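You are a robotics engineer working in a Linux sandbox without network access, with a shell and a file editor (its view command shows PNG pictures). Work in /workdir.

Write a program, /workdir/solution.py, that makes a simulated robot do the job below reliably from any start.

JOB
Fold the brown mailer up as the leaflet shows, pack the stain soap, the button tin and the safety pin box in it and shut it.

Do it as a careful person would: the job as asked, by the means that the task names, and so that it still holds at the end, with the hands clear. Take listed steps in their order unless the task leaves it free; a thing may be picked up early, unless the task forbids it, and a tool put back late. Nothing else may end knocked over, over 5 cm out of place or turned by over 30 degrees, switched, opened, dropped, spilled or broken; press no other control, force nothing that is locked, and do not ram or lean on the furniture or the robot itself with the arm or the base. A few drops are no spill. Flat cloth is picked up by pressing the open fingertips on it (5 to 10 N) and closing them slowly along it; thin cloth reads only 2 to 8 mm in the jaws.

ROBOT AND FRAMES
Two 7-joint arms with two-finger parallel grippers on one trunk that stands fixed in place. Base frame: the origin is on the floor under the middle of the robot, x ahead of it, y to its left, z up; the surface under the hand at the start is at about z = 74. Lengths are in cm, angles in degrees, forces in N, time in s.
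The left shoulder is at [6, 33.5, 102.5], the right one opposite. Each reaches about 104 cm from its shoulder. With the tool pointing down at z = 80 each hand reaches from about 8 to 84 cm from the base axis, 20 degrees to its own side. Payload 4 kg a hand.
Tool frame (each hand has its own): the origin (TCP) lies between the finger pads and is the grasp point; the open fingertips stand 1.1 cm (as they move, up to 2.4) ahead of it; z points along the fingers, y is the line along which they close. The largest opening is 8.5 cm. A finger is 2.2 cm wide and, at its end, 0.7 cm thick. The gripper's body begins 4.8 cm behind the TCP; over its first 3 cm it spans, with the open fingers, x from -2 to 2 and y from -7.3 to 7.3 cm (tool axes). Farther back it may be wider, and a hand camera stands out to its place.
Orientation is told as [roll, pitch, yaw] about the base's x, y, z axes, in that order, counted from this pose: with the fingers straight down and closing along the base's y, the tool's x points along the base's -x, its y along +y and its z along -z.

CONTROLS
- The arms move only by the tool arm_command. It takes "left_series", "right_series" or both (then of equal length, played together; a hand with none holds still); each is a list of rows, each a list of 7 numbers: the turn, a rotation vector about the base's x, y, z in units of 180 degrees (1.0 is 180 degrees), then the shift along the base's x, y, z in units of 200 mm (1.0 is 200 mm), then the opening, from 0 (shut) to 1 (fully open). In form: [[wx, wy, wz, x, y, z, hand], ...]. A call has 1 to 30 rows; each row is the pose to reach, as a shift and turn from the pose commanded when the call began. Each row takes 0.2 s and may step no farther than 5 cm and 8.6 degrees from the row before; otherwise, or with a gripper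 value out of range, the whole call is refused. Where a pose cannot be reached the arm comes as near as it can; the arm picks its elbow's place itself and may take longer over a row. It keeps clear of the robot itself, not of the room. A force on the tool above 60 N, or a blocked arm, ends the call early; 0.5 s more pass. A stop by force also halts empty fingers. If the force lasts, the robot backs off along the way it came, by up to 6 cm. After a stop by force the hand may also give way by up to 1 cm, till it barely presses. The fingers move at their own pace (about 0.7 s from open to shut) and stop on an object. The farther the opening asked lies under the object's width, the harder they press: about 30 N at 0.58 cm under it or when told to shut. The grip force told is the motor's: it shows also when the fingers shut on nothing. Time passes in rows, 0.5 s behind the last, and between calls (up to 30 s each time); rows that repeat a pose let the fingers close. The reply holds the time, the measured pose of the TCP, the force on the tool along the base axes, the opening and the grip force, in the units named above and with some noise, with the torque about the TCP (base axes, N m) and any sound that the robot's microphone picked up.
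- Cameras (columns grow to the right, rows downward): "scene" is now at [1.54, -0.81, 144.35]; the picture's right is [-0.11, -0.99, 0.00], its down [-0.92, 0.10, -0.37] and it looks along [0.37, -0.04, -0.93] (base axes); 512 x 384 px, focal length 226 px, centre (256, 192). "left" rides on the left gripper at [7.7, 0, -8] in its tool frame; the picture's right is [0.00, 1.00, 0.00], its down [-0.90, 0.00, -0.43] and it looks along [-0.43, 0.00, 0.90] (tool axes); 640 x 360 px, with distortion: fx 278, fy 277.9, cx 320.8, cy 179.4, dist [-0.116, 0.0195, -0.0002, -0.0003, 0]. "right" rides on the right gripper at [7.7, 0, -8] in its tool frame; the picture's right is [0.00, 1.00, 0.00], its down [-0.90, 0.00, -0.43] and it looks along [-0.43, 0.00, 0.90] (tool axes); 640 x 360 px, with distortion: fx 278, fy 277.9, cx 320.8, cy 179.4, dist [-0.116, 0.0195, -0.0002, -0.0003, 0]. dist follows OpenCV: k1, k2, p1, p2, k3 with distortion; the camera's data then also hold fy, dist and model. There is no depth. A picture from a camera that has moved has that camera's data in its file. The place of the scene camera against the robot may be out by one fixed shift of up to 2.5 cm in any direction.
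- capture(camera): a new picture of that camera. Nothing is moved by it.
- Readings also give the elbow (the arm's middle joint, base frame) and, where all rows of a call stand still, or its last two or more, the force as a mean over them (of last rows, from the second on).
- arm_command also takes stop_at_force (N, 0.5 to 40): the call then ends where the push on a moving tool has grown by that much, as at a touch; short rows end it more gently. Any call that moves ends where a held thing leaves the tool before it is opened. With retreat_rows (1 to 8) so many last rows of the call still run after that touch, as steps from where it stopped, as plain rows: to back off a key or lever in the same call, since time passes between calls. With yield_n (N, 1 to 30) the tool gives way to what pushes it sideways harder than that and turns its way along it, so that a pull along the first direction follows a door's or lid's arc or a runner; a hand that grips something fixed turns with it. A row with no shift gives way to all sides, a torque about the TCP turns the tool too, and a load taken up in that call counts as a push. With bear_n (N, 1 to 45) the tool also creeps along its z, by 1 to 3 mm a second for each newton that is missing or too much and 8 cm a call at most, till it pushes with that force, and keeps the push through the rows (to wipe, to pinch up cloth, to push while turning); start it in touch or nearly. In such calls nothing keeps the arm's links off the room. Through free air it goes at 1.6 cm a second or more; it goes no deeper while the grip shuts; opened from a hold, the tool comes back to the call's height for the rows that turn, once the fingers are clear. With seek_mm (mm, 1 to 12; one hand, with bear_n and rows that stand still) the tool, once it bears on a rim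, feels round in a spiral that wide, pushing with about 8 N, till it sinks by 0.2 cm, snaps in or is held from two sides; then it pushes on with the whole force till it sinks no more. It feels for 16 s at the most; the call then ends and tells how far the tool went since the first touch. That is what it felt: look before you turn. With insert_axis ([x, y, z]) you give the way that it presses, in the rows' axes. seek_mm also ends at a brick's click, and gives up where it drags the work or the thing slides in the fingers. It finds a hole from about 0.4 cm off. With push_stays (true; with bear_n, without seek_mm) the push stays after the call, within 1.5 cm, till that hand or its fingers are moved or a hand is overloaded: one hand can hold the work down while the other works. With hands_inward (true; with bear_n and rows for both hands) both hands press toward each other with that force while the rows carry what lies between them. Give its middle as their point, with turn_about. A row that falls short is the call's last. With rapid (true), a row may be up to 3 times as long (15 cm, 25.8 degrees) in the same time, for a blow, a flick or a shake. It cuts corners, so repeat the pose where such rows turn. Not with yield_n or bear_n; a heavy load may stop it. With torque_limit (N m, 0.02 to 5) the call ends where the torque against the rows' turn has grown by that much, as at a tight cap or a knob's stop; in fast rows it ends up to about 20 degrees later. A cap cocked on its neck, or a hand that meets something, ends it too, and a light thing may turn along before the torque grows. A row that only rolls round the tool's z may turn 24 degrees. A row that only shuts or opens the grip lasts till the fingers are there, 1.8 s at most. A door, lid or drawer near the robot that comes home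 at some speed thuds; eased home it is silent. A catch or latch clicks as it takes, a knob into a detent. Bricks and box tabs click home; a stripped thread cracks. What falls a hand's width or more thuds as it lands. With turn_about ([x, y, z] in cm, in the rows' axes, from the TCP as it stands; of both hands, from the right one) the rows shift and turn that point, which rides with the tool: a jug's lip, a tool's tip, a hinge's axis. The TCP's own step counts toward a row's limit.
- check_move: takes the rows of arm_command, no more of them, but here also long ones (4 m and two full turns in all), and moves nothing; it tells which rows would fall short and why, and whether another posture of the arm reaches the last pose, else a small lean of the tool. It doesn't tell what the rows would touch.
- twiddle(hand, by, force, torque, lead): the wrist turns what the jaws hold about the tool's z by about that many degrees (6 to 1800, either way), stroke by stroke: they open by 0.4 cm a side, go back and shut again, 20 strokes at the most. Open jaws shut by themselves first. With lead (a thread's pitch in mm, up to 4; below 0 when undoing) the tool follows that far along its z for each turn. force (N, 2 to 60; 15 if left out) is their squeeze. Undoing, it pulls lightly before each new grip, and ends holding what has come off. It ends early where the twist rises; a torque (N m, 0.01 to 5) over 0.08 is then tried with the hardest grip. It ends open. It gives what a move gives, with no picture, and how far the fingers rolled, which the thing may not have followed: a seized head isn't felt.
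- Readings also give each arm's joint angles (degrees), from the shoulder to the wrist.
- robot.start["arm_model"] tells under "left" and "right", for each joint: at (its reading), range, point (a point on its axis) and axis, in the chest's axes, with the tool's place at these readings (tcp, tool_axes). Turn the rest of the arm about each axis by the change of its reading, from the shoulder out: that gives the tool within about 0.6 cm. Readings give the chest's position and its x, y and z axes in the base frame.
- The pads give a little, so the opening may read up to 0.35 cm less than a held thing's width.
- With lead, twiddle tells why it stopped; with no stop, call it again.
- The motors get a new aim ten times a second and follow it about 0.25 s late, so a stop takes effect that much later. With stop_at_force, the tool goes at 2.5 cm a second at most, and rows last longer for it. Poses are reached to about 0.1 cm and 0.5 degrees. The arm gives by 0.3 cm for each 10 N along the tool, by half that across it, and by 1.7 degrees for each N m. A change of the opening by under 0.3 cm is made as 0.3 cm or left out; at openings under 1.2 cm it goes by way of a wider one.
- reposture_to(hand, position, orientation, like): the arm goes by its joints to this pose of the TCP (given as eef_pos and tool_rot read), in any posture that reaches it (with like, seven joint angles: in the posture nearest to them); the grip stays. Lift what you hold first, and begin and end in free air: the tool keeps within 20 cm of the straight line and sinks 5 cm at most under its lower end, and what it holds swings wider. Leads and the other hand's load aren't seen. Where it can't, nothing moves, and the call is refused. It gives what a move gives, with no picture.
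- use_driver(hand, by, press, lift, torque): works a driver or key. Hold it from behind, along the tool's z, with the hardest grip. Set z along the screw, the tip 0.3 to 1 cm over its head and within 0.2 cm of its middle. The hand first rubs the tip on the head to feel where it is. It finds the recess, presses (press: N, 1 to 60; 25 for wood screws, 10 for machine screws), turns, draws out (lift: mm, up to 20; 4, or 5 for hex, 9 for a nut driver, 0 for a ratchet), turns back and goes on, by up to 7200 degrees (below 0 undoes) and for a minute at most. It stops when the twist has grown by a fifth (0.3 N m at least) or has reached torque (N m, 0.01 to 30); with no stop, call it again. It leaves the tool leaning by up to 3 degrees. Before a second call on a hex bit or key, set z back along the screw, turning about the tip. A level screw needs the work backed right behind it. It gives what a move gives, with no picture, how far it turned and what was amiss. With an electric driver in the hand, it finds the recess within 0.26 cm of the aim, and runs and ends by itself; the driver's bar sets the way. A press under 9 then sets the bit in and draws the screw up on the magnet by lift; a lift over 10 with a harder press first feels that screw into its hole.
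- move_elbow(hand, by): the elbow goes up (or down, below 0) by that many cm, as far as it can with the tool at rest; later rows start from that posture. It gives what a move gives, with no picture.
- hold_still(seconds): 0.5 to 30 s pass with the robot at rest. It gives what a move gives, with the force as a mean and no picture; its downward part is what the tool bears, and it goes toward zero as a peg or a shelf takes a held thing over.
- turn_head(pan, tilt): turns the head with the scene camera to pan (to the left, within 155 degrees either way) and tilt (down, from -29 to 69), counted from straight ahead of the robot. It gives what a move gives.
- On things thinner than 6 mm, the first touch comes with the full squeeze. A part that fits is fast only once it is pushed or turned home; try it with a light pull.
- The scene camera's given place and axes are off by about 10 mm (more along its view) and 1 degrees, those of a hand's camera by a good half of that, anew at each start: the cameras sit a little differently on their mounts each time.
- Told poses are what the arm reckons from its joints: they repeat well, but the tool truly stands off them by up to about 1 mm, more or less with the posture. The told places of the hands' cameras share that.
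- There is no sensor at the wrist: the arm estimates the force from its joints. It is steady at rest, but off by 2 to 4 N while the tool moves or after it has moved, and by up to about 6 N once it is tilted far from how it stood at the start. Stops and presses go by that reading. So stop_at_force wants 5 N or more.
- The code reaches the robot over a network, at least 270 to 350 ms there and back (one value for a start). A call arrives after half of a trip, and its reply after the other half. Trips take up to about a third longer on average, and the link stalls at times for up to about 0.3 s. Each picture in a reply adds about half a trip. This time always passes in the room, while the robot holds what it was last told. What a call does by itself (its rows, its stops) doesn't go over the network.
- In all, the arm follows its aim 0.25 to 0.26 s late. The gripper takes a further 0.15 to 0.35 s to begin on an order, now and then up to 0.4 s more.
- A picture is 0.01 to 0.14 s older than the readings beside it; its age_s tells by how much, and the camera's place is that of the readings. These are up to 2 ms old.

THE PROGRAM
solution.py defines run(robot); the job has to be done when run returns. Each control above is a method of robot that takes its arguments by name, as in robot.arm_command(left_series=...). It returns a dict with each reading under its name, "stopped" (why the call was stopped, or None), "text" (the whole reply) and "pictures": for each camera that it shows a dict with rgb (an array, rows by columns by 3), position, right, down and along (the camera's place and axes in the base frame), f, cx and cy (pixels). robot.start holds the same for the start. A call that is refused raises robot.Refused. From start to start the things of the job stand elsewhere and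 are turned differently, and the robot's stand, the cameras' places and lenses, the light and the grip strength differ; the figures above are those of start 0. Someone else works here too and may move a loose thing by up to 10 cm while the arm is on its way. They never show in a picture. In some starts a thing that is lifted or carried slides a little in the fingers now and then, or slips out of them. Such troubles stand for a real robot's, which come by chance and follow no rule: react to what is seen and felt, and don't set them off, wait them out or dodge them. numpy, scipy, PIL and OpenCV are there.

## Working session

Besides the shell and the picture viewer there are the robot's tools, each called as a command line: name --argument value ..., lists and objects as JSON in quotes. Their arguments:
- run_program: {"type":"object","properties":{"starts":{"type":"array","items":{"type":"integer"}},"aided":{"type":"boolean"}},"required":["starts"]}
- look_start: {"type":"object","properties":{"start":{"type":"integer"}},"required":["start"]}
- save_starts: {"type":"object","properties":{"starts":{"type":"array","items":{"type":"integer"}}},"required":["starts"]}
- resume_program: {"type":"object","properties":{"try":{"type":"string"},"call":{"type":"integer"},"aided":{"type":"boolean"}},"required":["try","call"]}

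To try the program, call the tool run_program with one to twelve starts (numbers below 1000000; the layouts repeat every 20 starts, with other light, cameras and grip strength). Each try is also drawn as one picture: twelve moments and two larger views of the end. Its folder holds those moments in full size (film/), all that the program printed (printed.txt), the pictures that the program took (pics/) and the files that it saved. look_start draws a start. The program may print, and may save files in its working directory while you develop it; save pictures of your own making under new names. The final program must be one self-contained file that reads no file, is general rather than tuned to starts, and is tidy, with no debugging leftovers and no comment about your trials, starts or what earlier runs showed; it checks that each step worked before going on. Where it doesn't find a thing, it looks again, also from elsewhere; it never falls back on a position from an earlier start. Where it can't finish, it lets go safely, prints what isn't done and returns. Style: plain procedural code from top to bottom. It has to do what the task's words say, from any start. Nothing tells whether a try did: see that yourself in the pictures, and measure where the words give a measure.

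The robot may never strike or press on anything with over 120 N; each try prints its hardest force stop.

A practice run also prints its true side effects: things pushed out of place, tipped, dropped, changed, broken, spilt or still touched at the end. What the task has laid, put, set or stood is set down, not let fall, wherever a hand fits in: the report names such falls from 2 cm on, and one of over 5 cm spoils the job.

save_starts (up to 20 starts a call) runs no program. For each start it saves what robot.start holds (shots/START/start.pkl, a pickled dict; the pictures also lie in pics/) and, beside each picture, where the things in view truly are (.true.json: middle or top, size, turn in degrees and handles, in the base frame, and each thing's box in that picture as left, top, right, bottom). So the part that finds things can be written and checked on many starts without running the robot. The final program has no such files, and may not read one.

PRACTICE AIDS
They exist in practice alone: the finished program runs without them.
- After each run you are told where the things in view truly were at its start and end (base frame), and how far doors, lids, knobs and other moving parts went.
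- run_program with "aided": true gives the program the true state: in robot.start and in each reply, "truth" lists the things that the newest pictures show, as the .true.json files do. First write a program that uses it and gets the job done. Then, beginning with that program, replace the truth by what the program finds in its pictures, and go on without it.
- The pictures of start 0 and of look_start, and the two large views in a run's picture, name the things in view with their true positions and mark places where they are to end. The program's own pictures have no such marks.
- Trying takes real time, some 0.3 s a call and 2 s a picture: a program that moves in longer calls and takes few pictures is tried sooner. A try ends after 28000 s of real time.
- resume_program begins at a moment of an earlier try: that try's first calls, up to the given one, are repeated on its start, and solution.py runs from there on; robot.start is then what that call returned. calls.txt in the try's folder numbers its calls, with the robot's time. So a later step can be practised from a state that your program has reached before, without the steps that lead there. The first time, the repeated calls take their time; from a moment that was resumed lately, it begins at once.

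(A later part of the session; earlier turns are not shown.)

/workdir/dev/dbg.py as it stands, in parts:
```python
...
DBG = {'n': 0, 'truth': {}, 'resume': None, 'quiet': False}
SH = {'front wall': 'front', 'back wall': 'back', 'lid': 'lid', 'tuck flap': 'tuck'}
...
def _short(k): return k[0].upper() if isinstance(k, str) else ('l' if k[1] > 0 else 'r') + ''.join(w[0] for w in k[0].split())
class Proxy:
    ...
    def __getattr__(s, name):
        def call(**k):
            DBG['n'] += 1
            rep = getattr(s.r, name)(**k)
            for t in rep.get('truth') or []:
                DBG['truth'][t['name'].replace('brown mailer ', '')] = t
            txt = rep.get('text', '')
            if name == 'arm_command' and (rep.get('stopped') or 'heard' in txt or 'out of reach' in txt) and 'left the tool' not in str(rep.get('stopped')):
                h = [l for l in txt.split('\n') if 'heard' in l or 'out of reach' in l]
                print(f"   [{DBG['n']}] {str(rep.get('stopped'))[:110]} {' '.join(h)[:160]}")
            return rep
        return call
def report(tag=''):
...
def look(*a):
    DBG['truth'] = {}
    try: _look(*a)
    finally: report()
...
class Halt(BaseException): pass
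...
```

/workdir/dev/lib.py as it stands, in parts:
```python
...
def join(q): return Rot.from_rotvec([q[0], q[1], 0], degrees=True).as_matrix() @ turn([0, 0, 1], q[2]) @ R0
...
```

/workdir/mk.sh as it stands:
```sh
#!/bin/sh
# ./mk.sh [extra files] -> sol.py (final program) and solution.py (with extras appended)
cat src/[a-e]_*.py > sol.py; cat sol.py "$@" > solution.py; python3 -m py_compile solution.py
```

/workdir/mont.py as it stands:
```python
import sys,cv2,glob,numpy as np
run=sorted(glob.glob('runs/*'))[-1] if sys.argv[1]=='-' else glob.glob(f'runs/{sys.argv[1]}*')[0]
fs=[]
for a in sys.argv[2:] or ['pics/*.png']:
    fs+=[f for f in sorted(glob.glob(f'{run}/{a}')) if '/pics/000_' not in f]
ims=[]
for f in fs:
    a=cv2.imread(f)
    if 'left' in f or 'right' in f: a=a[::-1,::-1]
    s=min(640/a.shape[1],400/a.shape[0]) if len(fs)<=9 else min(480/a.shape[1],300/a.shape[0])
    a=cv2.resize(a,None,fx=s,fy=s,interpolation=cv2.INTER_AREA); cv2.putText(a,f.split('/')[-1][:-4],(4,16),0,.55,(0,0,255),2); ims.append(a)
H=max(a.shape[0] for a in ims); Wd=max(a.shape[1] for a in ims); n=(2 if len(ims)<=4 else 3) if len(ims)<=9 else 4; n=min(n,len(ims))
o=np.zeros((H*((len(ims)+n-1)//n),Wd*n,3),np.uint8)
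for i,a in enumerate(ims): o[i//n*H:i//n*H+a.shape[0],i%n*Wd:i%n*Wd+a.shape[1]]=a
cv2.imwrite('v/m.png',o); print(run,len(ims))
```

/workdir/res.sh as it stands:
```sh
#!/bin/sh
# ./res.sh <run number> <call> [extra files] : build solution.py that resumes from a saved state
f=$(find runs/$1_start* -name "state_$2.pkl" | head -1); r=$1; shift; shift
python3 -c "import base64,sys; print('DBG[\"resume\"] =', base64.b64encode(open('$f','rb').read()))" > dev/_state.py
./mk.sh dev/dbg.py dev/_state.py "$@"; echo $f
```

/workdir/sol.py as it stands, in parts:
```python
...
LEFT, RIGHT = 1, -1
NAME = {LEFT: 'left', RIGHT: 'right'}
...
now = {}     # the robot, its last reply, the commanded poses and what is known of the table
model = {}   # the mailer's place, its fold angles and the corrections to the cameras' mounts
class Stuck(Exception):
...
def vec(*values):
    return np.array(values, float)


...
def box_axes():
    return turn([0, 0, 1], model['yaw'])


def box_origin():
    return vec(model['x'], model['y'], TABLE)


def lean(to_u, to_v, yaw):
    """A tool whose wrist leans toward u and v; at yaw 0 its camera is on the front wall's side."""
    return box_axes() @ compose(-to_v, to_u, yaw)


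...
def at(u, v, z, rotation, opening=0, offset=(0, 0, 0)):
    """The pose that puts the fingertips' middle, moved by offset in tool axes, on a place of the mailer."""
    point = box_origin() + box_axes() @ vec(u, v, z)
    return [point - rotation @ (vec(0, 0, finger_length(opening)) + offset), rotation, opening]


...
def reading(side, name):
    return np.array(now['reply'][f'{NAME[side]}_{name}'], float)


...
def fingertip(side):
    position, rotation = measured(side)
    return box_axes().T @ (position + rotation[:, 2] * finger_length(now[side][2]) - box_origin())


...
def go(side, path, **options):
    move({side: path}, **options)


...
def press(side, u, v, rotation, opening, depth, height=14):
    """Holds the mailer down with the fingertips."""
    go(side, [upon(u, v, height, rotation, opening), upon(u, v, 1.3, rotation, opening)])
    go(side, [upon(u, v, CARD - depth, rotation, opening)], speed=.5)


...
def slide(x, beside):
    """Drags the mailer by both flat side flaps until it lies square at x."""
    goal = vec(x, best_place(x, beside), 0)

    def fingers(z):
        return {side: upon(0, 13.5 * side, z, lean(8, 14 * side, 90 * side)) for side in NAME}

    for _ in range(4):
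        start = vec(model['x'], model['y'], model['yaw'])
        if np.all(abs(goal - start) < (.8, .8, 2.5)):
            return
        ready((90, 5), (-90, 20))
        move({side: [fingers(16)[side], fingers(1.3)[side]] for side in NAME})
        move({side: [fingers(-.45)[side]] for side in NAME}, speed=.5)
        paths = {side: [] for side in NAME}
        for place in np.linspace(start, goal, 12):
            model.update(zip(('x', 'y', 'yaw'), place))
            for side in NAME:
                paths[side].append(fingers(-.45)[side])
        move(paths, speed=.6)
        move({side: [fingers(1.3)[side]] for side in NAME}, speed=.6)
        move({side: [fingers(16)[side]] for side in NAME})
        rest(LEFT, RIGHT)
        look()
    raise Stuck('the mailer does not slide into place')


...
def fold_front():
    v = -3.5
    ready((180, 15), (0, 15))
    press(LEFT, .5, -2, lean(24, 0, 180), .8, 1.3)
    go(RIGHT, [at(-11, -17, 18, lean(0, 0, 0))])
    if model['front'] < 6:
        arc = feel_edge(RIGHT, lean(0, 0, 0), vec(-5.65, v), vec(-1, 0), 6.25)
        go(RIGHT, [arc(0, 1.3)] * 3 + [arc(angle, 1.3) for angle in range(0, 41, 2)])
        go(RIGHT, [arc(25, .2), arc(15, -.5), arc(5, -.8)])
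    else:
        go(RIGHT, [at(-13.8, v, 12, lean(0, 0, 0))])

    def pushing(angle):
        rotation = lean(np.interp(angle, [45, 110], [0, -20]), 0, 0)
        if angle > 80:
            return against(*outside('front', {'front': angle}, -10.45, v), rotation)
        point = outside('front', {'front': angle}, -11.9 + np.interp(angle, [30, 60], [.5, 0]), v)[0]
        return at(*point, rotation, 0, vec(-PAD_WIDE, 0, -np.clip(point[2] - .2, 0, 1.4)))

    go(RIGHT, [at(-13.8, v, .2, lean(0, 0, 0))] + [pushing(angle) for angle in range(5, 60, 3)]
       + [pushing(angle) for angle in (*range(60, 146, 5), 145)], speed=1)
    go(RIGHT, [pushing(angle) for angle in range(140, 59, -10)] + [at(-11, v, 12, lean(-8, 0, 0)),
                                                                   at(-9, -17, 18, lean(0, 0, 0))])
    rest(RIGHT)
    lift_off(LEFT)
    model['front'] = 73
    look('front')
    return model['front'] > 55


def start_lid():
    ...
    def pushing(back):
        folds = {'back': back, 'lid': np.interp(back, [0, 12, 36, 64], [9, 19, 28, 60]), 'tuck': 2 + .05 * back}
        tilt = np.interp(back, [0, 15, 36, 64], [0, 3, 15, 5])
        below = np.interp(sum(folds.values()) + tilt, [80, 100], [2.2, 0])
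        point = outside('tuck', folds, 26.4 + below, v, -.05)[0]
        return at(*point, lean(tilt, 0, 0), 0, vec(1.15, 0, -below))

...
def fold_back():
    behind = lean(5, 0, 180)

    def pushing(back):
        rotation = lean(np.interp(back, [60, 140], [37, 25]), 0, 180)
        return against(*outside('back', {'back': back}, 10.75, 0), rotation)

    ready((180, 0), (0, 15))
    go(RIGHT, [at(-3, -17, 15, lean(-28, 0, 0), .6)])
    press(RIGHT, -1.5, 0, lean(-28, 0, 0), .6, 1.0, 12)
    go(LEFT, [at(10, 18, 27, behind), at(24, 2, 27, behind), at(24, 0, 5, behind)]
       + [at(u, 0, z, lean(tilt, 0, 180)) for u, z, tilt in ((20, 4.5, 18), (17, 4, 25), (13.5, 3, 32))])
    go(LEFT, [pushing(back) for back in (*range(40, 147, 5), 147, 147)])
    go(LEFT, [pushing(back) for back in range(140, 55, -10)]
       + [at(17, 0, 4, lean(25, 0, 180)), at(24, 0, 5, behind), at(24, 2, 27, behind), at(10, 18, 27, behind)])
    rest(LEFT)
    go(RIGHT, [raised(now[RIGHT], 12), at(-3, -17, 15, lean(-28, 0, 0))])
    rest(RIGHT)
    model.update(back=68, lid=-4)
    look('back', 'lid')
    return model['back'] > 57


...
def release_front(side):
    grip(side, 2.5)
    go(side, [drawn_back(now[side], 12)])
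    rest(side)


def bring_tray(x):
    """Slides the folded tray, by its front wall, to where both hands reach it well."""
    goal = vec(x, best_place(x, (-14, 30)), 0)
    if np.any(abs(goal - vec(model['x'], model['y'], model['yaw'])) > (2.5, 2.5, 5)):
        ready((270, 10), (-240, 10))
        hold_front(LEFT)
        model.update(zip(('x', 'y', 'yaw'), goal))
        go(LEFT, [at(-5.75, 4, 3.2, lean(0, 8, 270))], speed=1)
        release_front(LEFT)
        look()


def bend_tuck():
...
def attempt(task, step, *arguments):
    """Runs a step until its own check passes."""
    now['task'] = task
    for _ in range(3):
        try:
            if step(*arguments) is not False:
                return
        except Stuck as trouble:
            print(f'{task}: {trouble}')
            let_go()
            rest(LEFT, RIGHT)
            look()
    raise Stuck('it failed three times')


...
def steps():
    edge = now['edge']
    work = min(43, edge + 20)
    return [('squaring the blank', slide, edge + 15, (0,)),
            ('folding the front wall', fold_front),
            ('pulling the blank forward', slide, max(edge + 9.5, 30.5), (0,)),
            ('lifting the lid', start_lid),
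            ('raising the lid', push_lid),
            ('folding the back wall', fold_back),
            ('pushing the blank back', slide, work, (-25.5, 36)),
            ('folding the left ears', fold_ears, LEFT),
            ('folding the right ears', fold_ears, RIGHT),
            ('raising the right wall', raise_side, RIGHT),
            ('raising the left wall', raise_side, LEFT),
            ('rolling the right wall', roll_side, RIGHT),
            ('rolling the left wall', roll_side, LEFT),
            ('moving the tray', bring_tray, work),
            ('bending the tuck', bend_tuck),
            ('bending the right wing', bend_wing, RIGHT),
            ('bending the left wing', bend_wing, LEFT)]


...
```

View /workdir/v/m.png

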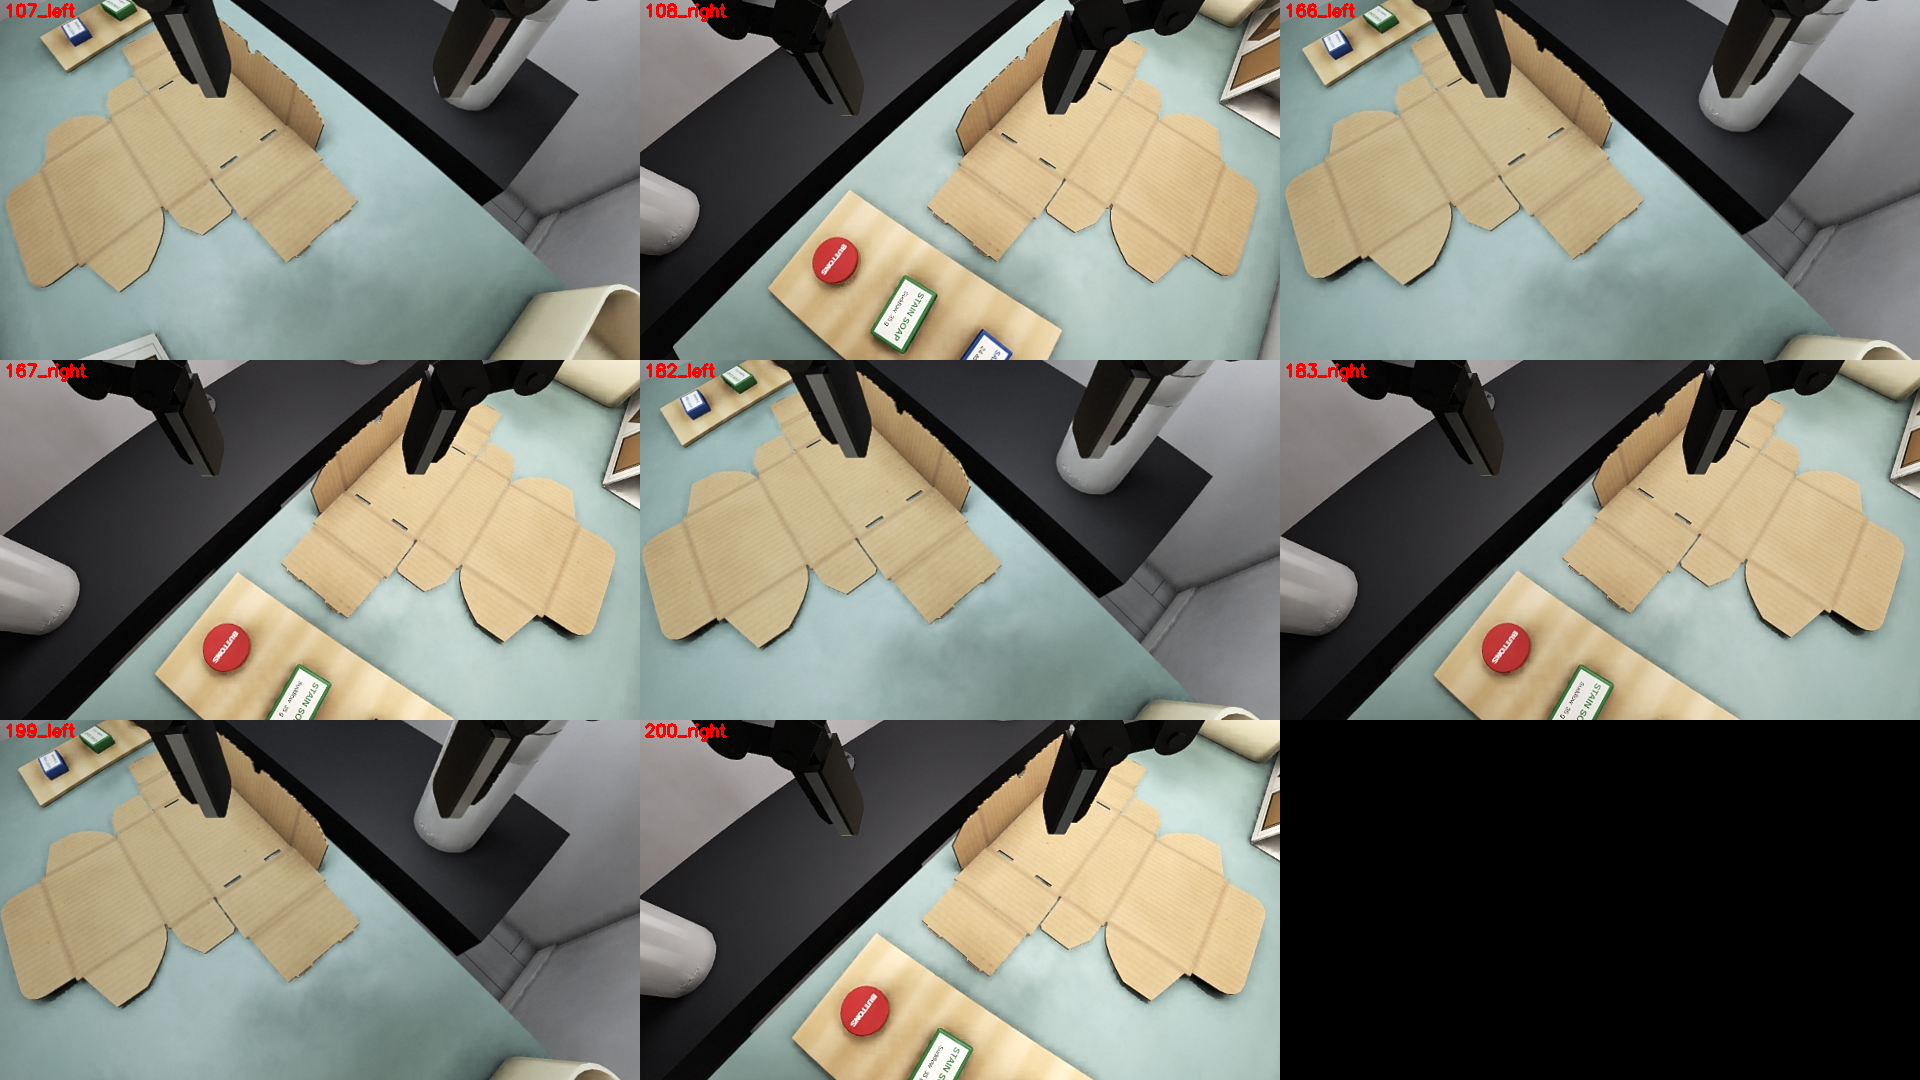

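```bash
cd /workdir; python3 - <<'E'
from dev.ed import *
sub(E,"if step(*arguments) is not False:","if step(*arguments):")
sub(C,"""(.8, .8, 2.5)):
            return
""","""(.8, .8, 2.5)):
            return True
""")
sub(C,"""        release_front(LEFT)
        look()
""","""        release_front(LEFT)
        look()
    return True
""")
sub('dev/dbg.py',"            return rep\n","""            if name == 'arm_command' and DBG.get('v'):
                now['reply'] = rep
                hs = [h for h in NAME if NAME[h] + '_series' in k or np.linalg.norm(reading(h, 'wrist_force')) > 6]
                x = ''
                if DBG['v'] > 1 and min(fingertip(h)[2] for h in hs) < 14:
                    DBG['n'] += 1; T = {t['name'].replace('brown mailer ', ''): t for t in s.r.capture(camera='scene')['truth']}
                    x = ' '.join(f"{_short(SH[k])}={T[k]['now']:.0f}" for k in SH if k in T and abs(T[k]['now'] - DBG.get(('v', k), 0)) > .6)
                    DBG.update({('v', k): T[k]['now'] for k in SH if k in T})
                    m = T.get('brown mailer')
                    if m: x += f" box{(box_axes().T @ (vec(*m['centre']) - box_origin()))[:2].round(1)}{m['yaw'] + 90 - model['yaw']:.0f}"
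                print(f"    {DBG['n']} " + ' '.join(f"{NAME[h][0]}{fingertip(h).round(2)}F{(box_axes().T @ reading(h, 'wrist_force')).round().astype(int)}" + (f"q{reading(h, 'joint angles').round().astype(int)}" if DBG.get('q') else '') for h in hs), x)
            return rep
""")
E
echo "DBG.update(v=1, q=1, last='pulling the blank forward')
_a=attempt
def attempt(t,f,*a):
    if t=='folding the front wall':
        _o=now['robot'].r
        try: f(*a)
        except Stuck as e: print(e, now['reply']['text'][:1500])
        raise Halt()" > dev/x.py; ./res.sh 064 42 dev/x.py; grep -n "def lid_lift" -A 22 dev/st.py | tail -24;  grep -n "def lid_push" -A 22 dev/st.py | tail -24; grep -n "^def " dev/st.py | tr '\n' ' '
```

```text
runs/064_start0/state_42.pkl
13:def lid_lift():
14-    RR = lean(0, -30, -90); RL = lean(0, 0, 0)
15-    move(left=[at(20, 0, 15, RL), at(30.6,-4,8,RL),at(30.6,-4,1,RL)],right=[at(0,-4,12,RR,.6), at(6.5,-4,6,RR,.6),at(6.5,-4,2,RR,.6)]); go('right',[at(6.5,-4,-.4,RR,.6)],speed=.5)
16-    go('left', [at(30.6, -4, -.1, RL)]+[at(29.3, -4, -.15, RL)]*3, speed=.4); ang('touch')
17-    def path(s):
18-        p = chain([10.95, 5.65], A(1, .3) * s, .15); k = p - A(0, .15); p = p - unit(k) * .35
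19-        return at(11.95+1.05 + p[0], -4, p[1] - .15, RL)
20-    go('left', [path(s) for s in np.arange(1, 26.1, 1.5)]); ang('up', 'right')
21-    go('left', [path(s) for s in np.arange(26,5,-3)]+[at(31,-4,1.5,RL)]); ang('released', 'right')
22-def back_wall():
23-    RR = lean(-28, 0, 0); V = 0
24-    go('right', [at(-1, -10, 10, lean(0, -30, -60), .6), at(.5, 0, 10, RR, .6), at(.5, 0, 2.5, RR, .6)])
25-    go('right', [at(.5, 0, -.3, RR, .6)], speed=.5)
26-    RL = lean(0, 0, 0)
27-    go('left', [at(31, V, -.1, RL), at(29.5, V, -.1, RL)], speed=.5); ang('under', 'right')
28-    def edge(b):
29-        l = np.interp(b, [0, 15, 36, 64], [0, 3, 15, 5]); R = lean(l, 0, 0)
30-        a = A(b, np.interp(b, [0, 12, 36, 64], [9, 19, 28, 60]), 2 + .05 * b); th = a.sum()
31-        back = np.interp(th + l, [80, 100], [2.2, 0])
32-        p = chain([6.3, 10.95, 5.65 - (2.2 - back)], a, .1)
33-        return at(5.65 + p[0], V, p[1], R, 0, (1.15, 0, -back))
34-    for b0 in range(0, 64, 16):
35-        go('left', [edge(b) for b in np.arange(b0, b0 + 16.1, 2)]); ang(f'b{b0+16}', 'right')
45:def lid_push():
46-    RR = aim([.5, -.75, .43], [-.8, 0, .6]); RL = lean(-8, 0, 0)
47-    go('right', [at(.5, 0, 10, lean(-28, 0, 0), .6), at(0, -18, 14, lean(0, -30, 0)), at(15, -22, 12, RR), at(18, -16, 6, RR)])
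48-    go('left', [at(20, 0, 26, lean(0, 0, 0), .6), at(-2.5, -3, 24, RL, .6)]); press('left', -2.5, -3, RL, .6)
49-    def lid(B, gap=0): return touch(*spot('L', dict(B=B, L=30), 15.95, -6.8, gap), RR)
50-    go('right', [lid(25, 1.5)] + [lid(t) for t in range(25, 101, 5)]); ang('lid', 'scene')
51-    go('right', [lid(t) for t in range(95, 34, -10)] + [at(15, -18, 9, RR), at(3, -24, 14, lean(0, -30, 0))]); ang('rel', 'scene')
52-def wall_push():
53-    RR = lean(-28, 0, 0); R1 = lean(5, 0, 180)
54-    go('left', [at(-2.5, -3, 27, lean(0, 0, 0), 0), at(24, 0, 27, R1), at(24, 0, 5, R1)])
55-    go('right', [at(-4, -15, 14, RR, .6), at(-1.5, 0, 12, RR, .6)]); press('right', -1.5, 0, RR, .6)
56-    def face(b): return touch(*spot('B', dict(B=b), 10.75, 0), lean(np.interp(b, [60, 140], [37, 25]), 0, 180))
57-    go('left', [at(u, 0, z, lean(l, 0, 180)) for u, z, l in ((20, 4.5, 18), (17, 4, 25), (13.5, 3, 32))]); ang('in', 'scene')
58-    go('left', [face(t) for t in range(40, 147, 5)] + [face(147)] * 2); ang('over', 'scene')
59-    go('left', [face(b) for b in range(140, 55, -10)] + [at(17, 0, 4, lean(25, 0, 180)), at(24, 0, 5, R1), at(24, 0, 27, R1)]); ang('rel', 'scene')
60-def ears(s):
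61-    h = 'left' if s > 0 else 'right'; n = 'L' if s > 0 else 'R'
62-    for k, nm in ((-1, n + 'fe'), (1, n + 'be')):
63-        R = lean(-5 * k, 45 * s, 125 * s)
64-        def pt(E, gap=0): return touch(*spot(nm, {'B': 73, 'F': 73, nm: E}, k * 7.8, s * 12.7, gap), R)
65-        go(h, [at(k * 10.5, s * 20, 10, R), at(k * 10.5, s * 18, 3, R), pt(0, 3)] + [pt(E) for E in range(0, 147, 7)] + [pt(147)]); ang(nm, 'scene')
66-        go(h, [pt(E) for E in range(140, 59, -20)] + [at(k * 3, s * 17, 4, R), at(k * 3, s * 20, 10, R)]); ang('rel', 'scene')
67-def side_angles(s, O, rho):
1:def front_wall(): 13:def lid_lift(): 22:def back_wall(): 45:def lid_push(): 52:def wall_push(): 60:def ears(s): 67:def side_angles(s, O, rho): 70:def side_lift(s, top=1.0): 81:def cap(s, yaw, U=0, tu=0): 99:def ear_press(s, yaw, top=92): 108:def roll(s, yaw, U=0, tu=0): 125:def side_tools(s, yaw, U=0): 138:def ear_pt(s, yaw, a, dz=0): 141:def side_raise(s, yaw): 157:def side_up(s): 185:def ear_hold(s, yaw): 194:def roll2(s, yaw, tu, U): 219:def front_hold(s): 222:def front_free(s): 225:def tuck_pose(T, L, o, out=0): 228:def tuck_fold(): 235:def wing(s, wait=0): 243:def seat(s, g, st): 247:def tuck_crease(v=-3): 258:def top_hold(s): 261:def corner(L, T, tilt, h=3.3, gap=0, wide=0, v=-2, d=None): 268:def close_lid(): 284:def corner2(L, T, h=3.3, d=4.5, v=0, tilt=None, wide=None, dz=0): 288:def close_lid(): 
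```

resume_program --try "064_start0" --call 42 --aided true

```text
start 0: the program ran to its end; ended at 165 s after 21 calls; force stops 0; side effects: none; picture: runs/065_start0/film.png
truly, at the start (base frame, cm): brown mailer middle [33.7, 11.9, 74.1], turned -116.0 degrees; stain soap middle [37.2, -19.4, 75.7], turned -80.0 degrees; brown mailer inside top [34.1, 11.7, 74.3], turned -116.0 degrees; button tin middle [28.2, -20.4, 75.7], turned -84.0 degrees; safety pin box middle [45.6, -18.4, 75.7], turned -89.0 degrees; brown mailer left back ear middle [46.5, 18.5, 74.1], turned to 0.0 degrees (shut 90.0, open 0.0); goods board middle [37.2, -19.4, 74.4], turned -84.0 degrees; brown mailer left outer wall middle [39.2, 23.1, 74.1], turned to -0.0 degrees (shut 90.0, open 0.0); brown mailer back wall middle [41.7, 8.0, 74.1], turned to -0.0 degrees (shut 90.0, open 0.0); brown mailer left wall top middle [40.7, 26.3, 74.1], turned to 0.0 degrees (shut 90.0, open 0.0); brown mailer left lid wing middle [54.0, 13.7, 74.1], turned to 0.0 degrees (shut 90.0, open 0.0); brown mailer left inner wall middle [42.2, 29.4, 74.1], turned to 0.0 degrees (shut 90.0, open 0.0); brown mailer lid middle [49.4, 4.3, 74.1], turned to -0.0 degrees (shut 90.0, open 0.0); brown mailer left front ear middle [30.9, 26.0, 74.1], turned to -0.0 degrees (shut 90.0, open 0.0); brown mailer right lid wing middle [44.9, -5.2, 74.1], turned to 0.0 degrees (shut 90.0, open 0.0); brown mailer front wall middle [25.8, 15.7, 74.1], turned to 0.0 degrees (shut 90.0, open 0.0)
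truly, at the end (base frame, cm): brown mailer middle [35.3, 13.0, 74.1], turned -91.0 degrees; stain soap middle [37.2, -19.4, 75.7], turned -80.0 degrees; brown mailer inside top [35.7, 13.0, 74.3], turned -91.0 degrees; button tin middle [28.2, -20.4, 75.7], turned -84.0 degrees; safety pin box middle [45.6, -18.4, 75.7], turned -89.0 degrees; brown mailer left inner wall middle [35.7, 32.5, 74.2], turned to -0.0 degrees (shut 90.0, open 0.0); brown mailer right inner wall middle [35.0, -6.4, 74.2], turned to -0.0 degrees (shut 90.0, open 0.0); brown mailer left front ear middle [28.8, 24.7, 77.0], turned to -1.1 degrees (shut 90.0, open 0.0); brown mailer right front ear middle [28.4, 1.7, 77.0], turned to -1.1 degrees (shut 90.0, open 0.0); brown mailer left wall top middle [35.6, 29.0, 74.2], turned to 0.5 degrees (shut 90.0, open 0.0); brown mailer right wall top middle [35.1, -2.9, 74.2], turned to 0.6 degrees (shut 90.0, open 0.0); brown mailer left outer wall middle [35.5, 25.5, 74.2], turned to 0.0 degrees (shut 90.0, open 0.0); brown mailer right outer wall middle [35.1, 0.5, 74.2], turned to 0.1 degrees (shut 90.0, open 0.0); goods board middle [37.2, -19.4, 74.4], turned -84.0 degrees; brown mailer left back ear middle [44.2, 24.4, 74.2], turned to 0.0 degrees (shut 90.0, open 0.0); brown mailer right back ear middle [43.8, 1.4, 74.2], turned to 0.3 degrees (shut 90.0, open 0.0)
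truly, parts that move: brown mailer left back ear turns from 90 (shut) to 0 (open) degrees: 0 at the start, 0 to 0 on the way, 0 at the end; brown mailer left outer wall turns from 90 (shut) to 0 (open) degrees: -0 at the start, -0.1 to 0.4 on the way, 0 at the end; brown mailer back wall turns from 90 (shut) to 0 (open) degrees: -0 at the start, -0 to 0.1 on the way, 0 at the end; brown mailer left wall top turns from 90 (shut) to 0 (open) degrees: 0 at the start, 0 to 0.7 on the way, 0.5 at the end; brown mailer left lid wing turns from 90 (shut) to 0 (open) degrees: 0 at the start, 0 to 0 on the way, 0 at the end; brown mailer left inner wall turns from 90 (shut) to 0 (open) degrees: 0 at the start, 0 to 0 on the way, -0 at the end; brown mailer lid turns from 90 (shut) to 0 (open) degrees: -0 at the start, -0.1 to -0 on the way, -0.1 at the end; brown mailer left front ear turns from 90 (shut) to 0 (open) degrees: -0 at the start, -2.8 to 0.1 on the way, -1.1 at the end
    43 l[-0.03 22.03 21.04]F[ 0  2 -1]q[ -4   4   0 119   0  56   5] r[  0.08 -22.01  21.06]F[ 0  2 -1]q[ -9  31 -72 105  32  68 105] 
    46 l[-0.24 -2.04  2.26]F[0 1 0]q[  1  56 -44 100  25  59 -54] 
    47 l[-0.49 -2.07  0.57]F[-4  2 30]q[  2  57 -43 100  26  57 -54] 
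    48 l[-0.49 -2.07  0.57]F[-4  2 30]q[  2  56 -43 100  26  57 -54] r[-10.95 -16.98  19.27]F[ 1  2 -1]q[ 23  17 -45 113  15  56 104] 
    49 l[-0.49 -2.07  0.57]F[-4  2 29]q[  2  56 -43 100  26  57 -54] r[-13.83  -3.52   0.97]F[ 0  3 -2]q[ 50  46 -31 104  35  41  78] 
    50 l[-0.48 -2.07  0.57]F[-4  2 30]q[  2  56 -43 100  26  57 -54] r[-13.8   -3.47   0.  ]F[0 0 4]q[ 51  47 -30 104  36  39  77] 
    51 l[-0.48 -2.07  0.57]F[-4  2 30]q[  2  56 -43 100  26  57 -54] r[-13.85  -3.48   0.  ]F[0 1 1]q[ 51  47 -30 104  36  39  77] 
    52 l[-0.48 -2.07  0.57]F[-4  2 29]q[  2  56 -43 100  26  57 -54] r[-13.03  -3.5    0.01]F[-9  1  1]q[ 50  47 -31 103  35  40  79] 
    53 l[-0.01 -2.07  0.5 ]F[ 2  3 25]q[  2  56 -43 100  26  57 -54] r[-11.6   -3.51   3.12]F[-16  -2   2]q[ 46  45 -33 101  32  45  84] 
    54 l[-0.01 -2.07  0.51]F[ 2  3 25]q[  2  56 -43 100  26  57 -54] r[-13.8   -3.47   0.58]F[-1  1 -1]q[ 51  46 -30 104  34  40  78] 
    55 l[-0.01 -2.07  0.51]F[ 2  3 25]q[  2  56 -43 100  26  57 -54] r[-6.03 -3.43  4.72]F[-5  1  0]q[ 59  40 -21 104  46  43  68] 
    56 l[-0.01 -2.07  0.51]F[ 2  3 25]q[  2  56 -43 100  26  57 -54] r[-2.8  -3.36  3.07]F[-4  3  3]q[ 60  42 -17 104  51  40  65] 
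    57 l[-0.01 -2.11  0.51]F[ 3  3 25]q[  2  56 -43 100  26  57 -54] r[ -9.   -16.99  18.05]F[ 0  2 -1]q[ 23  18 -42 112  14  56 108] 
    58 l[-0.02 -2.11  0.51]F[ 3  2 25]q[  2  56 -43 100  26  57 -54] r[  0.11 -21.96  19.74]F[-1  3 -2]q[ 43  14   4 107  -1  59 -90] 
    59 l[-0.46 -2.    5.63]F[-1  1 -2]q[  0  52 -47 100  23  63 -53] 
    60 l[-0.48 -2.03 17.49]F[-1  1 -2]q[ -3  41 -53  93  15  78 -51] 
    61 l[-0.02 22.01 20.44]F[-1  1 -1]q[-43   7 -42 118   5  57 -51] 
  [63] 35.3 13.0 -0.8 err 0.01 -0.05 0.2 sh0.98 
end @63 t=164
```

```bash
cd /workdir; cat > dev/once.py <<'E'
def attempt(t, f, *a):
    if DBG.get('first'):
        if t != DBG['first']: return
        DBG['first'] = None
    if t == DBG.get('last'): raise Halt()
    print(f"{t} @{DBG['n']} t={now['reply']['time_s']:.0f}"); now['task'] = t
    pickle.dump((model, {k: v for k, v in now.items() if k not in ('robot', 'reply')}, DBG['n'], t, now['robot'].start['arm_model']), open(f"state_{DBG['n']}.pkl", 'wb'))
    try: ok = f(*a)
    except Stuck as e: print('STUCK', e); raise Halt()
    if not ok: print('FAILED'); raise Halt()
E
echo "DBG.update(v=2, last='pushing the blank back')" > dev/x.py; ./res.sh 064 104 dev/once.py dev/x.py
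```

```text
runs/064_start0/state_104.pkl
```

resume_program --try "064_start0" --call 104 --aided true

```text
start 0: the program ran to its end; ended at 463 s after 98 calls; force stops 1, the hardest at 60 N; side effects: none; picture: runs/066_start0/film.png
truly, at the start (base frame, cm): brown mailer middle [33.7, 11.9, 74.1], turned -116.0 degrees; stain soap middle [37.2, -19.4, 75.7], turned -80.0 degrees; brown mailer inside top [34.1, 11.7, 74.3], turned -116.0 degrees; button tin middle [28.2, -20.4, 75.7], turned -84.0 degrees; safety pin box middle [45.6, -18.4, 75.7], turned -89.0 degrees; brown mailer left back ear middle [46.5, 18.5, 74.1], turned to 0.0 degrees (shut 90.0, open 0.0); goods board middle [37.2, -19.4, 74.4], turned -84.0 degrees; brown mailer left outer wall middle [39.2, 23.1, 74.1], turned to -0.0 degrees (shut 90.0, open 0.0); brown mailer back wall middle [41.7, 8.0, 74.1], turned to -0.0 degrees (shut 90.0, open 0.0); brown mailer left wall top middle [40.7, 26.3, 74.1], turned to 0.0 degrees (shut 90.0, open 0.0); brown mailer left lid wing middle [54.0, 13.7, 74.1], turned to 0.0 degrees (shut 90.0, open 0.0); brown mailer left inner wall middle [42.2, 29.4, 74.1], turned to 0.0 degrees (shut 90.0, open 0.0); brown mailer lid middle [49.4, 4.3, 74.1], turned to -0.0 degrees (shut 90.0, open 0.0); brown mailer left front ear middle [30.9, 26.0, 74.1], turned to -0.0 degrees (shut 90.0, open 0.0); brown mailer right lid wing middle [44.9, -5.2, 74.1], turned to 0.0 degrees (shut 90.0, open 0.0); brown mailer front wall middle [25.8, 15.7, 74.1], turned to 0.0 degrees (shut 90.0, open 0.0)
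truly, at the end (base frame, cm): brown mailer middle [30.4, 13.1, 74.1], turned -90.0 degrees; stain soap middle [37.2, -19.4, 75.7], turned -80.0 degrees; brown mailer inside top [30.8, 13.1, 74.3], turned -90.0 degrees; button tin middle [28.2, -20.4, 75.7], turned -84.0 degrees; safety pin box middle [45.6, -18.4, 75.7], turned -89.0 degrees; brown mailer left lid wing middle [42.3, 23.6, 83.1], turned to 0.0 degrees (shut 90.0, open 0.0); brown mailer right lid wing middle [42.4, 2.6, 83.1], turned to 0.1 degrees (shut 90.0, open 0.0); brown mailer left inner wall middle [30.4, 32.5, 74.2], turned to -0.1 degrees (shut 90.0, open 0.0); brown mailer right inner wall middle [30.4, -6.3, 74.2], turned to -0.1 degrees (shut 90.0, open 0.0); brown mailer left wall top middle [30.4, 29.1, 74.2], turned to 0.4 degrees (shut 90.0, open 0.0); brown mailer left front ear middle [23.7, 24.6, 77.0], turned to -1.0 degrees (shut 90.0, open 0.0); brown mailer right wall top middle [30.4, -2.9, 74.2], turned to 0.4 degrees (shut 90.0, open 0.0); brown mailer right front ear middle [23.7, 1.6, 77.0], turned to -1.0 degrees (shut 90.0, open 0.0); brown mailer left back ear middle [37.7, 24.4, 76.8], turned to -23.0 degrees (shut 90.0, open 0.0); brown mailer right back ear middle [37.7, 1.8, 76.8], turned to -23.0 degrees (shut 90.0, open 0.0); brown mailer left outer wall middle [30.4, 25.6, 74.2], turned to 0.0 degrees (shut 90.0, open 0.0)
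truly, parts that move: brown mailer left back ear turns from 90 (shut) to 0 (open) degrees: 0 at the start, -43.8 to 0.4 on the way, -23 at the end; brown mailer left outer wall turns from 90 (shut) to 0 (open) degrees: -0 at the start, -0.1 to 0.8 on the way, 0 at the end; brown mailer back wall turns from 90 (shut) to 0 (open) degrees: -0 at the start, -0 to 151.3 on the way, 76 at the end; brown mailer left wall top turns from 90 (shut) to 0 (open) degrees: 0 at the start, 0 to 0.8 on the way, 0.4 at the end; brown mailer left lid wing turns from 90 (shut) to 0 (open) degrees: 0 at the start, 0 to 0 on the way, 0 at the end; brown mailer left inner wall turns from 90 (shut) to 0 (open) degrees: 0 at the start, -0.1 to 0 on the way, -0.1 at the end; brown mailer lid turns from 90 (shut) to 0 (open) degrees: -0 at the start, -68.3 to 33.6 on the way, -45.4 at the end; brown mailer left front ear turns from 90 (shut) to 0 (open) degrees: -0 at the start, -3.4 to 0.5 on the way, -1 at the end
.06 0.77]F[-2 -1 20] B=74 L=34 T=3 box[0.1 0.2]0
    145 l[17.92 10.01 23.99]F[-1  2  0] r[2.45 0.07 0.77]F[-3 -1 20] B=34 L=15 T=1 box[0.1 0.2]0
    147 l[-0.05 21.93 19.8 ]F[-1  1 -1] r[2.47 0.08 0.77]F[-1 -1 20] lt=1 box[0.1 0.2]0
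    149 r[2.32 0.02 8.05]F[ 0  3 -1]  box[0.1 0.2]0
    150 r[ -1.99 -15.97  16.06]F[ 1  0 -1] 
    151 r[ -0.03 -21.82  19.6 ]F[-1  2  0] 
    152 r[  0.03 -22.    21.05]F[-2  2 -1] 
  [154] 30.9 12.7 0.4 err -0.03 -0.07 0.4 sh0.95 
raising the lid @154 t=352
    155 l[ 0.   21.98 21.05]F[0 2 0] r[  0.01 -22.    21.  ]F[ 1 -1 -2] 
    158 l[-1.8  -0.92  2.33]F[ 0  1 -1]  box[0.  0.1]-0
    160 l[-1.49 -1.19  0.12]F[ 1 -2 17] B=33 box[-0.1  0.3]-0
    162 l[-1.5  -1.15  0.09]F[ 0 -2 18] r[ 6.37 -7.27 10.34]F[ 3 -3 -2] B=87 L=21 box[-0.1  0.3]-0
    164 l[-1.59 -1.08  0.14]F[-4  0 18] r[ 4.06 -6.27  9.47]F[12 -1  5] B=109 L=-12 T=-1 box[-0.1  0.3]-0
    166 l[-1.59 -1.03  0.09]F[-1  0 18] r[  2.94 -24.02  15.96]F[ 1  0 -2] B=49 L=1 box[-0.1  0.3]-0
    168 l[-1.59 -1.02  0.09]F[-1  0 18] r[  0.07 -22.05  19.6 ]F[-1  2 -1]  box[-0.1  0.3]-0
    170 l[-1.59 -1.01  0.09]F[-1  0 18] r[  0.   -22.05  20.98]F[-1  2  0]  box[-0.1  0.3]-0
    172 l[-1.67 -0.78  7.58]F[-1  1  0]  box[-0.1  0.3]-0
    173 l[-0.01 22.11 20.98]F[ 0  2 -1] 
    174 l[-0.02 22.   20.99]F[0 1 0] 
  [176] 30.7 12.9 0.0 err -0.06 -0.06 0.0 sh0.95 
folding the back wall @176 t=402
    177 l[-0.02 21.98 21.01]F[-1  1  0] r[  0.01 -22.04  20.94]F[-1  1 -1] 
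    179 r[ -3.41 -16.98  15.81]F[-1  4 -4] 
    181 r[-0.53  0.01  1.76]F[ 0  3 -2]  box[0.1 0.1]-0
    183 r[-0.52  0.07  0.8 ]F[-3 -3 17]  box[0.1 0.1]-0
    185 l[14.31  0.04  4.31]F[4 1 3] r[-0.7   0.2   0.76]F[-6 -1 16] B=99 L=-68 T=-7 lo=1 box[-0.3  0.2]-0
    187 l[2.54 0.01 3.17]F[ 2  2 12] r[-0.7   0.2   0.76]F[-5 -1 16] B=151 L=-67 T=-81 lbe=-44 lo=0 rbe=-44 box[-0.3  0.2]-0
    189 l[10.03 17.91 27.06]F[ 0  2 -1] r[-0.69  0.21  0.76]F[-5  0 16] B=76 L=-45 lbe=-23 rbe=-23 box[-0.3  0.2]-0
    191 l[-0.03 21.97 19.68]F[ 0  1 -1] r[-0.69  0.21  0.76]F[-5 -1 16]  box[-0.3  0.2]-0
    193 r[-0.57  0.03  8.94]F[ 0  3 -3]  box[-0.3  0.2]-0
    194 r[ -3.04 -17.06  14.99]F[ 0  3 -1] 
    195 r[ -0.2  -21.63  19.4 ]F[-2  2 -1] 
    196 r[  0.04 -22.01  20.95]F[-2  1 -3] 
    199 l[-8.02 18.9  26.95]F[0 2 0] r[ -8.01 -19.    27.04]F[-2  1 -2] 
    202 l[ 0.04 22.   20.97]F[ 0  1 -1] r[ -0.03 -22.01  20.92]F[-1  2  0] 
  [202] 30.4 13.0 0.2 err -0.04 -0.08 0.2 sh0.94 lbe=-23(0) rbe=-23(0)
FAILED
end @202 t=462
```

```bash
cd /workdir; head -30 runs/066_start0/printed.txt | cut -c1-170; python3 mont.py 066 'film/*.png' >/dev/null; ls runs/066_start0/film; ls runs/066_start0/pics | grep -v scene | grep png | tr '\n' ' '
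```

```text
lifting the lid @104 t=261
    105 l[-0.01 22.   21.04]F[-1  1 -2] r[ -0.01 -21.94  21.02]F[-1  2 -2] 
    107 l[24.03  4.   21.29]F[-1  0  0] 
    109 r[ 6.08 -3.38  2.52]F[-2  0 -2] F=70 rfe=-1 rt=1 box[0. 0.]0
    111 r[ 5.77 -3.19  0.52]F[-5 -4 15]  box[0. 0.]0
    113 l[30.55 -4.04  1.04]F[-1  1 -1] r[ 5.77 -3.15  0.51]F[-5 -4 15]  box[0.1 0.1]0
    115 l[30.49 -4.01  0.02]F[-3  2  4] r[ 5.76 -3.14  0.5 ]F[-5 -3 14]  box[0.1 0.1]0
    117 l[30.46 -4.04  0.03]F[-1  0  0] r[ 5.77 -3.14  0.5 ]F[-5 -3 14]  box[0.1 0.1]0
    119 l[29.79 -3.97  0.17]F[ 7  0 -1] r[ 5.77 -3.14  0.5 ]F[-5 -3 15]  box[0.1 0.1]0
    121 l[30.8  -4.04  0.  ]F[0 1 1] r[ 5.75 -3.13  0.5 ]F[-5 -3 14] T=1 box[0.1 0.1]0
    123 l[27.95 -3.91  7.79]F[6 0 0] r[ 5.76 -3.09  0.53]F[-5 -3 14] B=1 L=24 T=6 box[0.1 0.2]0
    125 l[27.75 -3.89  8.04]F[6 1 0] r[ 5.76 -3.09  0.53]F[-5 -3 15] L=26 box[0.  0.2]0
    127 l[30.57 -4.04  0.02]F[1 2 1] r[ 5.74 -3.09  0.5 ]F[-5 -2 14] B=0 L=9 T=1 box[0.1 0.2]0
    129 r[ 6.06 -3.12  6.55]F[ 0 -1 -2]  box[0.1 0.2]0
    131 r[ 5.97 -3.15  9.58]F[ 0 -2 -1]  box[0.1 0.2]0
    133 r[ 0.03 -6.09 12.92]F[ 0  3 -2]  box[0.1 0.2]0
    135 r[ 2.47 -0.01  1.68]F[-2  3 -2] lfe=-1 box[0.1 0.2]0
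    137 r[2.46 0.03 0.77]F[-2 -1 20]  box[0.1 0.2]0
    139 l[30.95  0.02  0.17]F[-1  1 -1] r[2.46 0.03 0.77]F[-2 -1 20]  box[0.1 0.2]0
    141 l[29.55 -0.04  0.2 ]F[ 1  0 -1] r[2.46 0.03 0.77]F[-2 -1 20]  box[0.1 0.2]0
    143 l[ 4.78 -0.03 18.84]F[ 0  1 -1] r[2.46 0.06 0.77]F[-2 -1 20] B=74 L=34 T=3 box[0.1 0.2]0
    145 l[17.92 10.01 23.99]F[-1  2  0] r[2.45 0.07 0.77]F[-3 -1 20] B=34 L=15 T=1 box[0.1 0.2]0
    147 l[-0.05 21.93 19.8 ]F[-1  1 -1] r[2.47 0.08 0.77]F[-1 -1 20] lt=1 box[0.1 0.2]0
    149 r[2.32 0.02 8.05]F[ 0  3 -1]  box[0.1 0.2]0
    150 r[ -1.99 -15.97  16.06]F[ 1  0 -1] 
    151 r[ -0.03 -21.82  19.6 ]F[-1  2  0] 
    152 r[  0.03 -22.    21.05]F[-2  2 -1] 
  [154] 30.9 12.7 0.4 err -0.03 -0.07 0.4 sh0.95 
raising the lid @154 t=352
    155 l[ 0.   21.98 21.05]F[0 2 0] r[  0.01 -22.    21.  ]F[ 1 -1 -2] 
00_102s.png
01_149s.png
02_214s.png
03_269s.png
04_287s.png
05_308s.png
06_328s.png
07_369s.png
08_394s.png
09_420s.png
10_439s.png
11_463s.png
137_right.png 187_left.png 188_right.png 210_left.png 211_right.png 233_left.png 234_right.png 236_left.png 237_right.png 
```

```bash
cd /workdir
python3 - <<'E'
from dev.ed import *
sub(C,"""    go(LEFT, [at(10, 18, 27, behind), at(24, 2, 27, behind), at(24, 0, 5, behind)]
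       + [at(u, 0, z, lean(tilt, 0, 180)) for u, z, tilt in ((20, 4.5, 18), (17, 4, 25), (13.5, 3, 32))])
    go(LEFT, [pushing(back) for back in (*range(40, 147, 5), 147, 147)])
    go(LEFT, [pushing(back) for back in range(140, 55, -10)]
       + [at(17, 0, 4, lean(25, 0, 180)), at(24, 0, 5, behind), at(24, 2, 27, behind), at(10, 18, 27, behind)])
""","""    way_in = [at(u, 0, z, lean(tilt, 0, 180)) for u, z, tilt in
              ((28.5, 25, 0), (28.5, 1, 0), (25, 1, 12), (22, 1, 20), (18, 1.2, 28), (14, 1.6, 35))]
    go(LEFT, [over] + way_in[:2])
    go(LEFT, way_in[2:], speed=1)
    go(LEFT, [pushing(back) for back in (*range(40, 147, 5), 147, 147)])
    go(LEFT, [pushing(back) for back in range(140, 55, -10)] + way_in[::-1] + [over])
""")
sub(C,"    behind = lean(5, 0, 180)\n","    over = at(12, 16, 26, lean(0, 0, 180))\n")
sub(C,"return at(*point, lean(tilt, 0, 0), 0, vec(1.15, 0, -below))","return at(*point, lean(tilt, 0, 0), 0, vec(np.interp(back, [10, 24], [.8, 1.15]), 0, -below))")
sub(C,"press(LEFT, .5, -2, lean(24, 0, 180), .8, 1.3)","press(LEFT, .5, -2, lean(24, 0, 180), .8, 1.15)")
sub(E,"            ('raising the lid', push_lid),\n","")
E
echo "DBG.update(v=2, last='pushing the blank back')
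_b2=begin
def begin(r): _b2(r); DBG['first']='folding the back wall'" > dev/x.py; ./res.sh 066 154 dev/once.py dev/x.py;  export OMP_NUM_THREADS=1; python3 dev/mock.py "back wall" 0 19 2 14 2>&1 | tail
```

```text
runs/066_start0/state_154.pkl
rows (2575, 226)
folding the back wall  Larmbackwall 0.9 #19 x2 tip[18 0 1 ] q[ 9 60 -15 69 4 78 -22 ]
folding the back wall  Lcard -0.1 #0 x4 cam-lid tip[5 0 5 ] q[ 15 48 -15 93 -3 68 -26 ]
```

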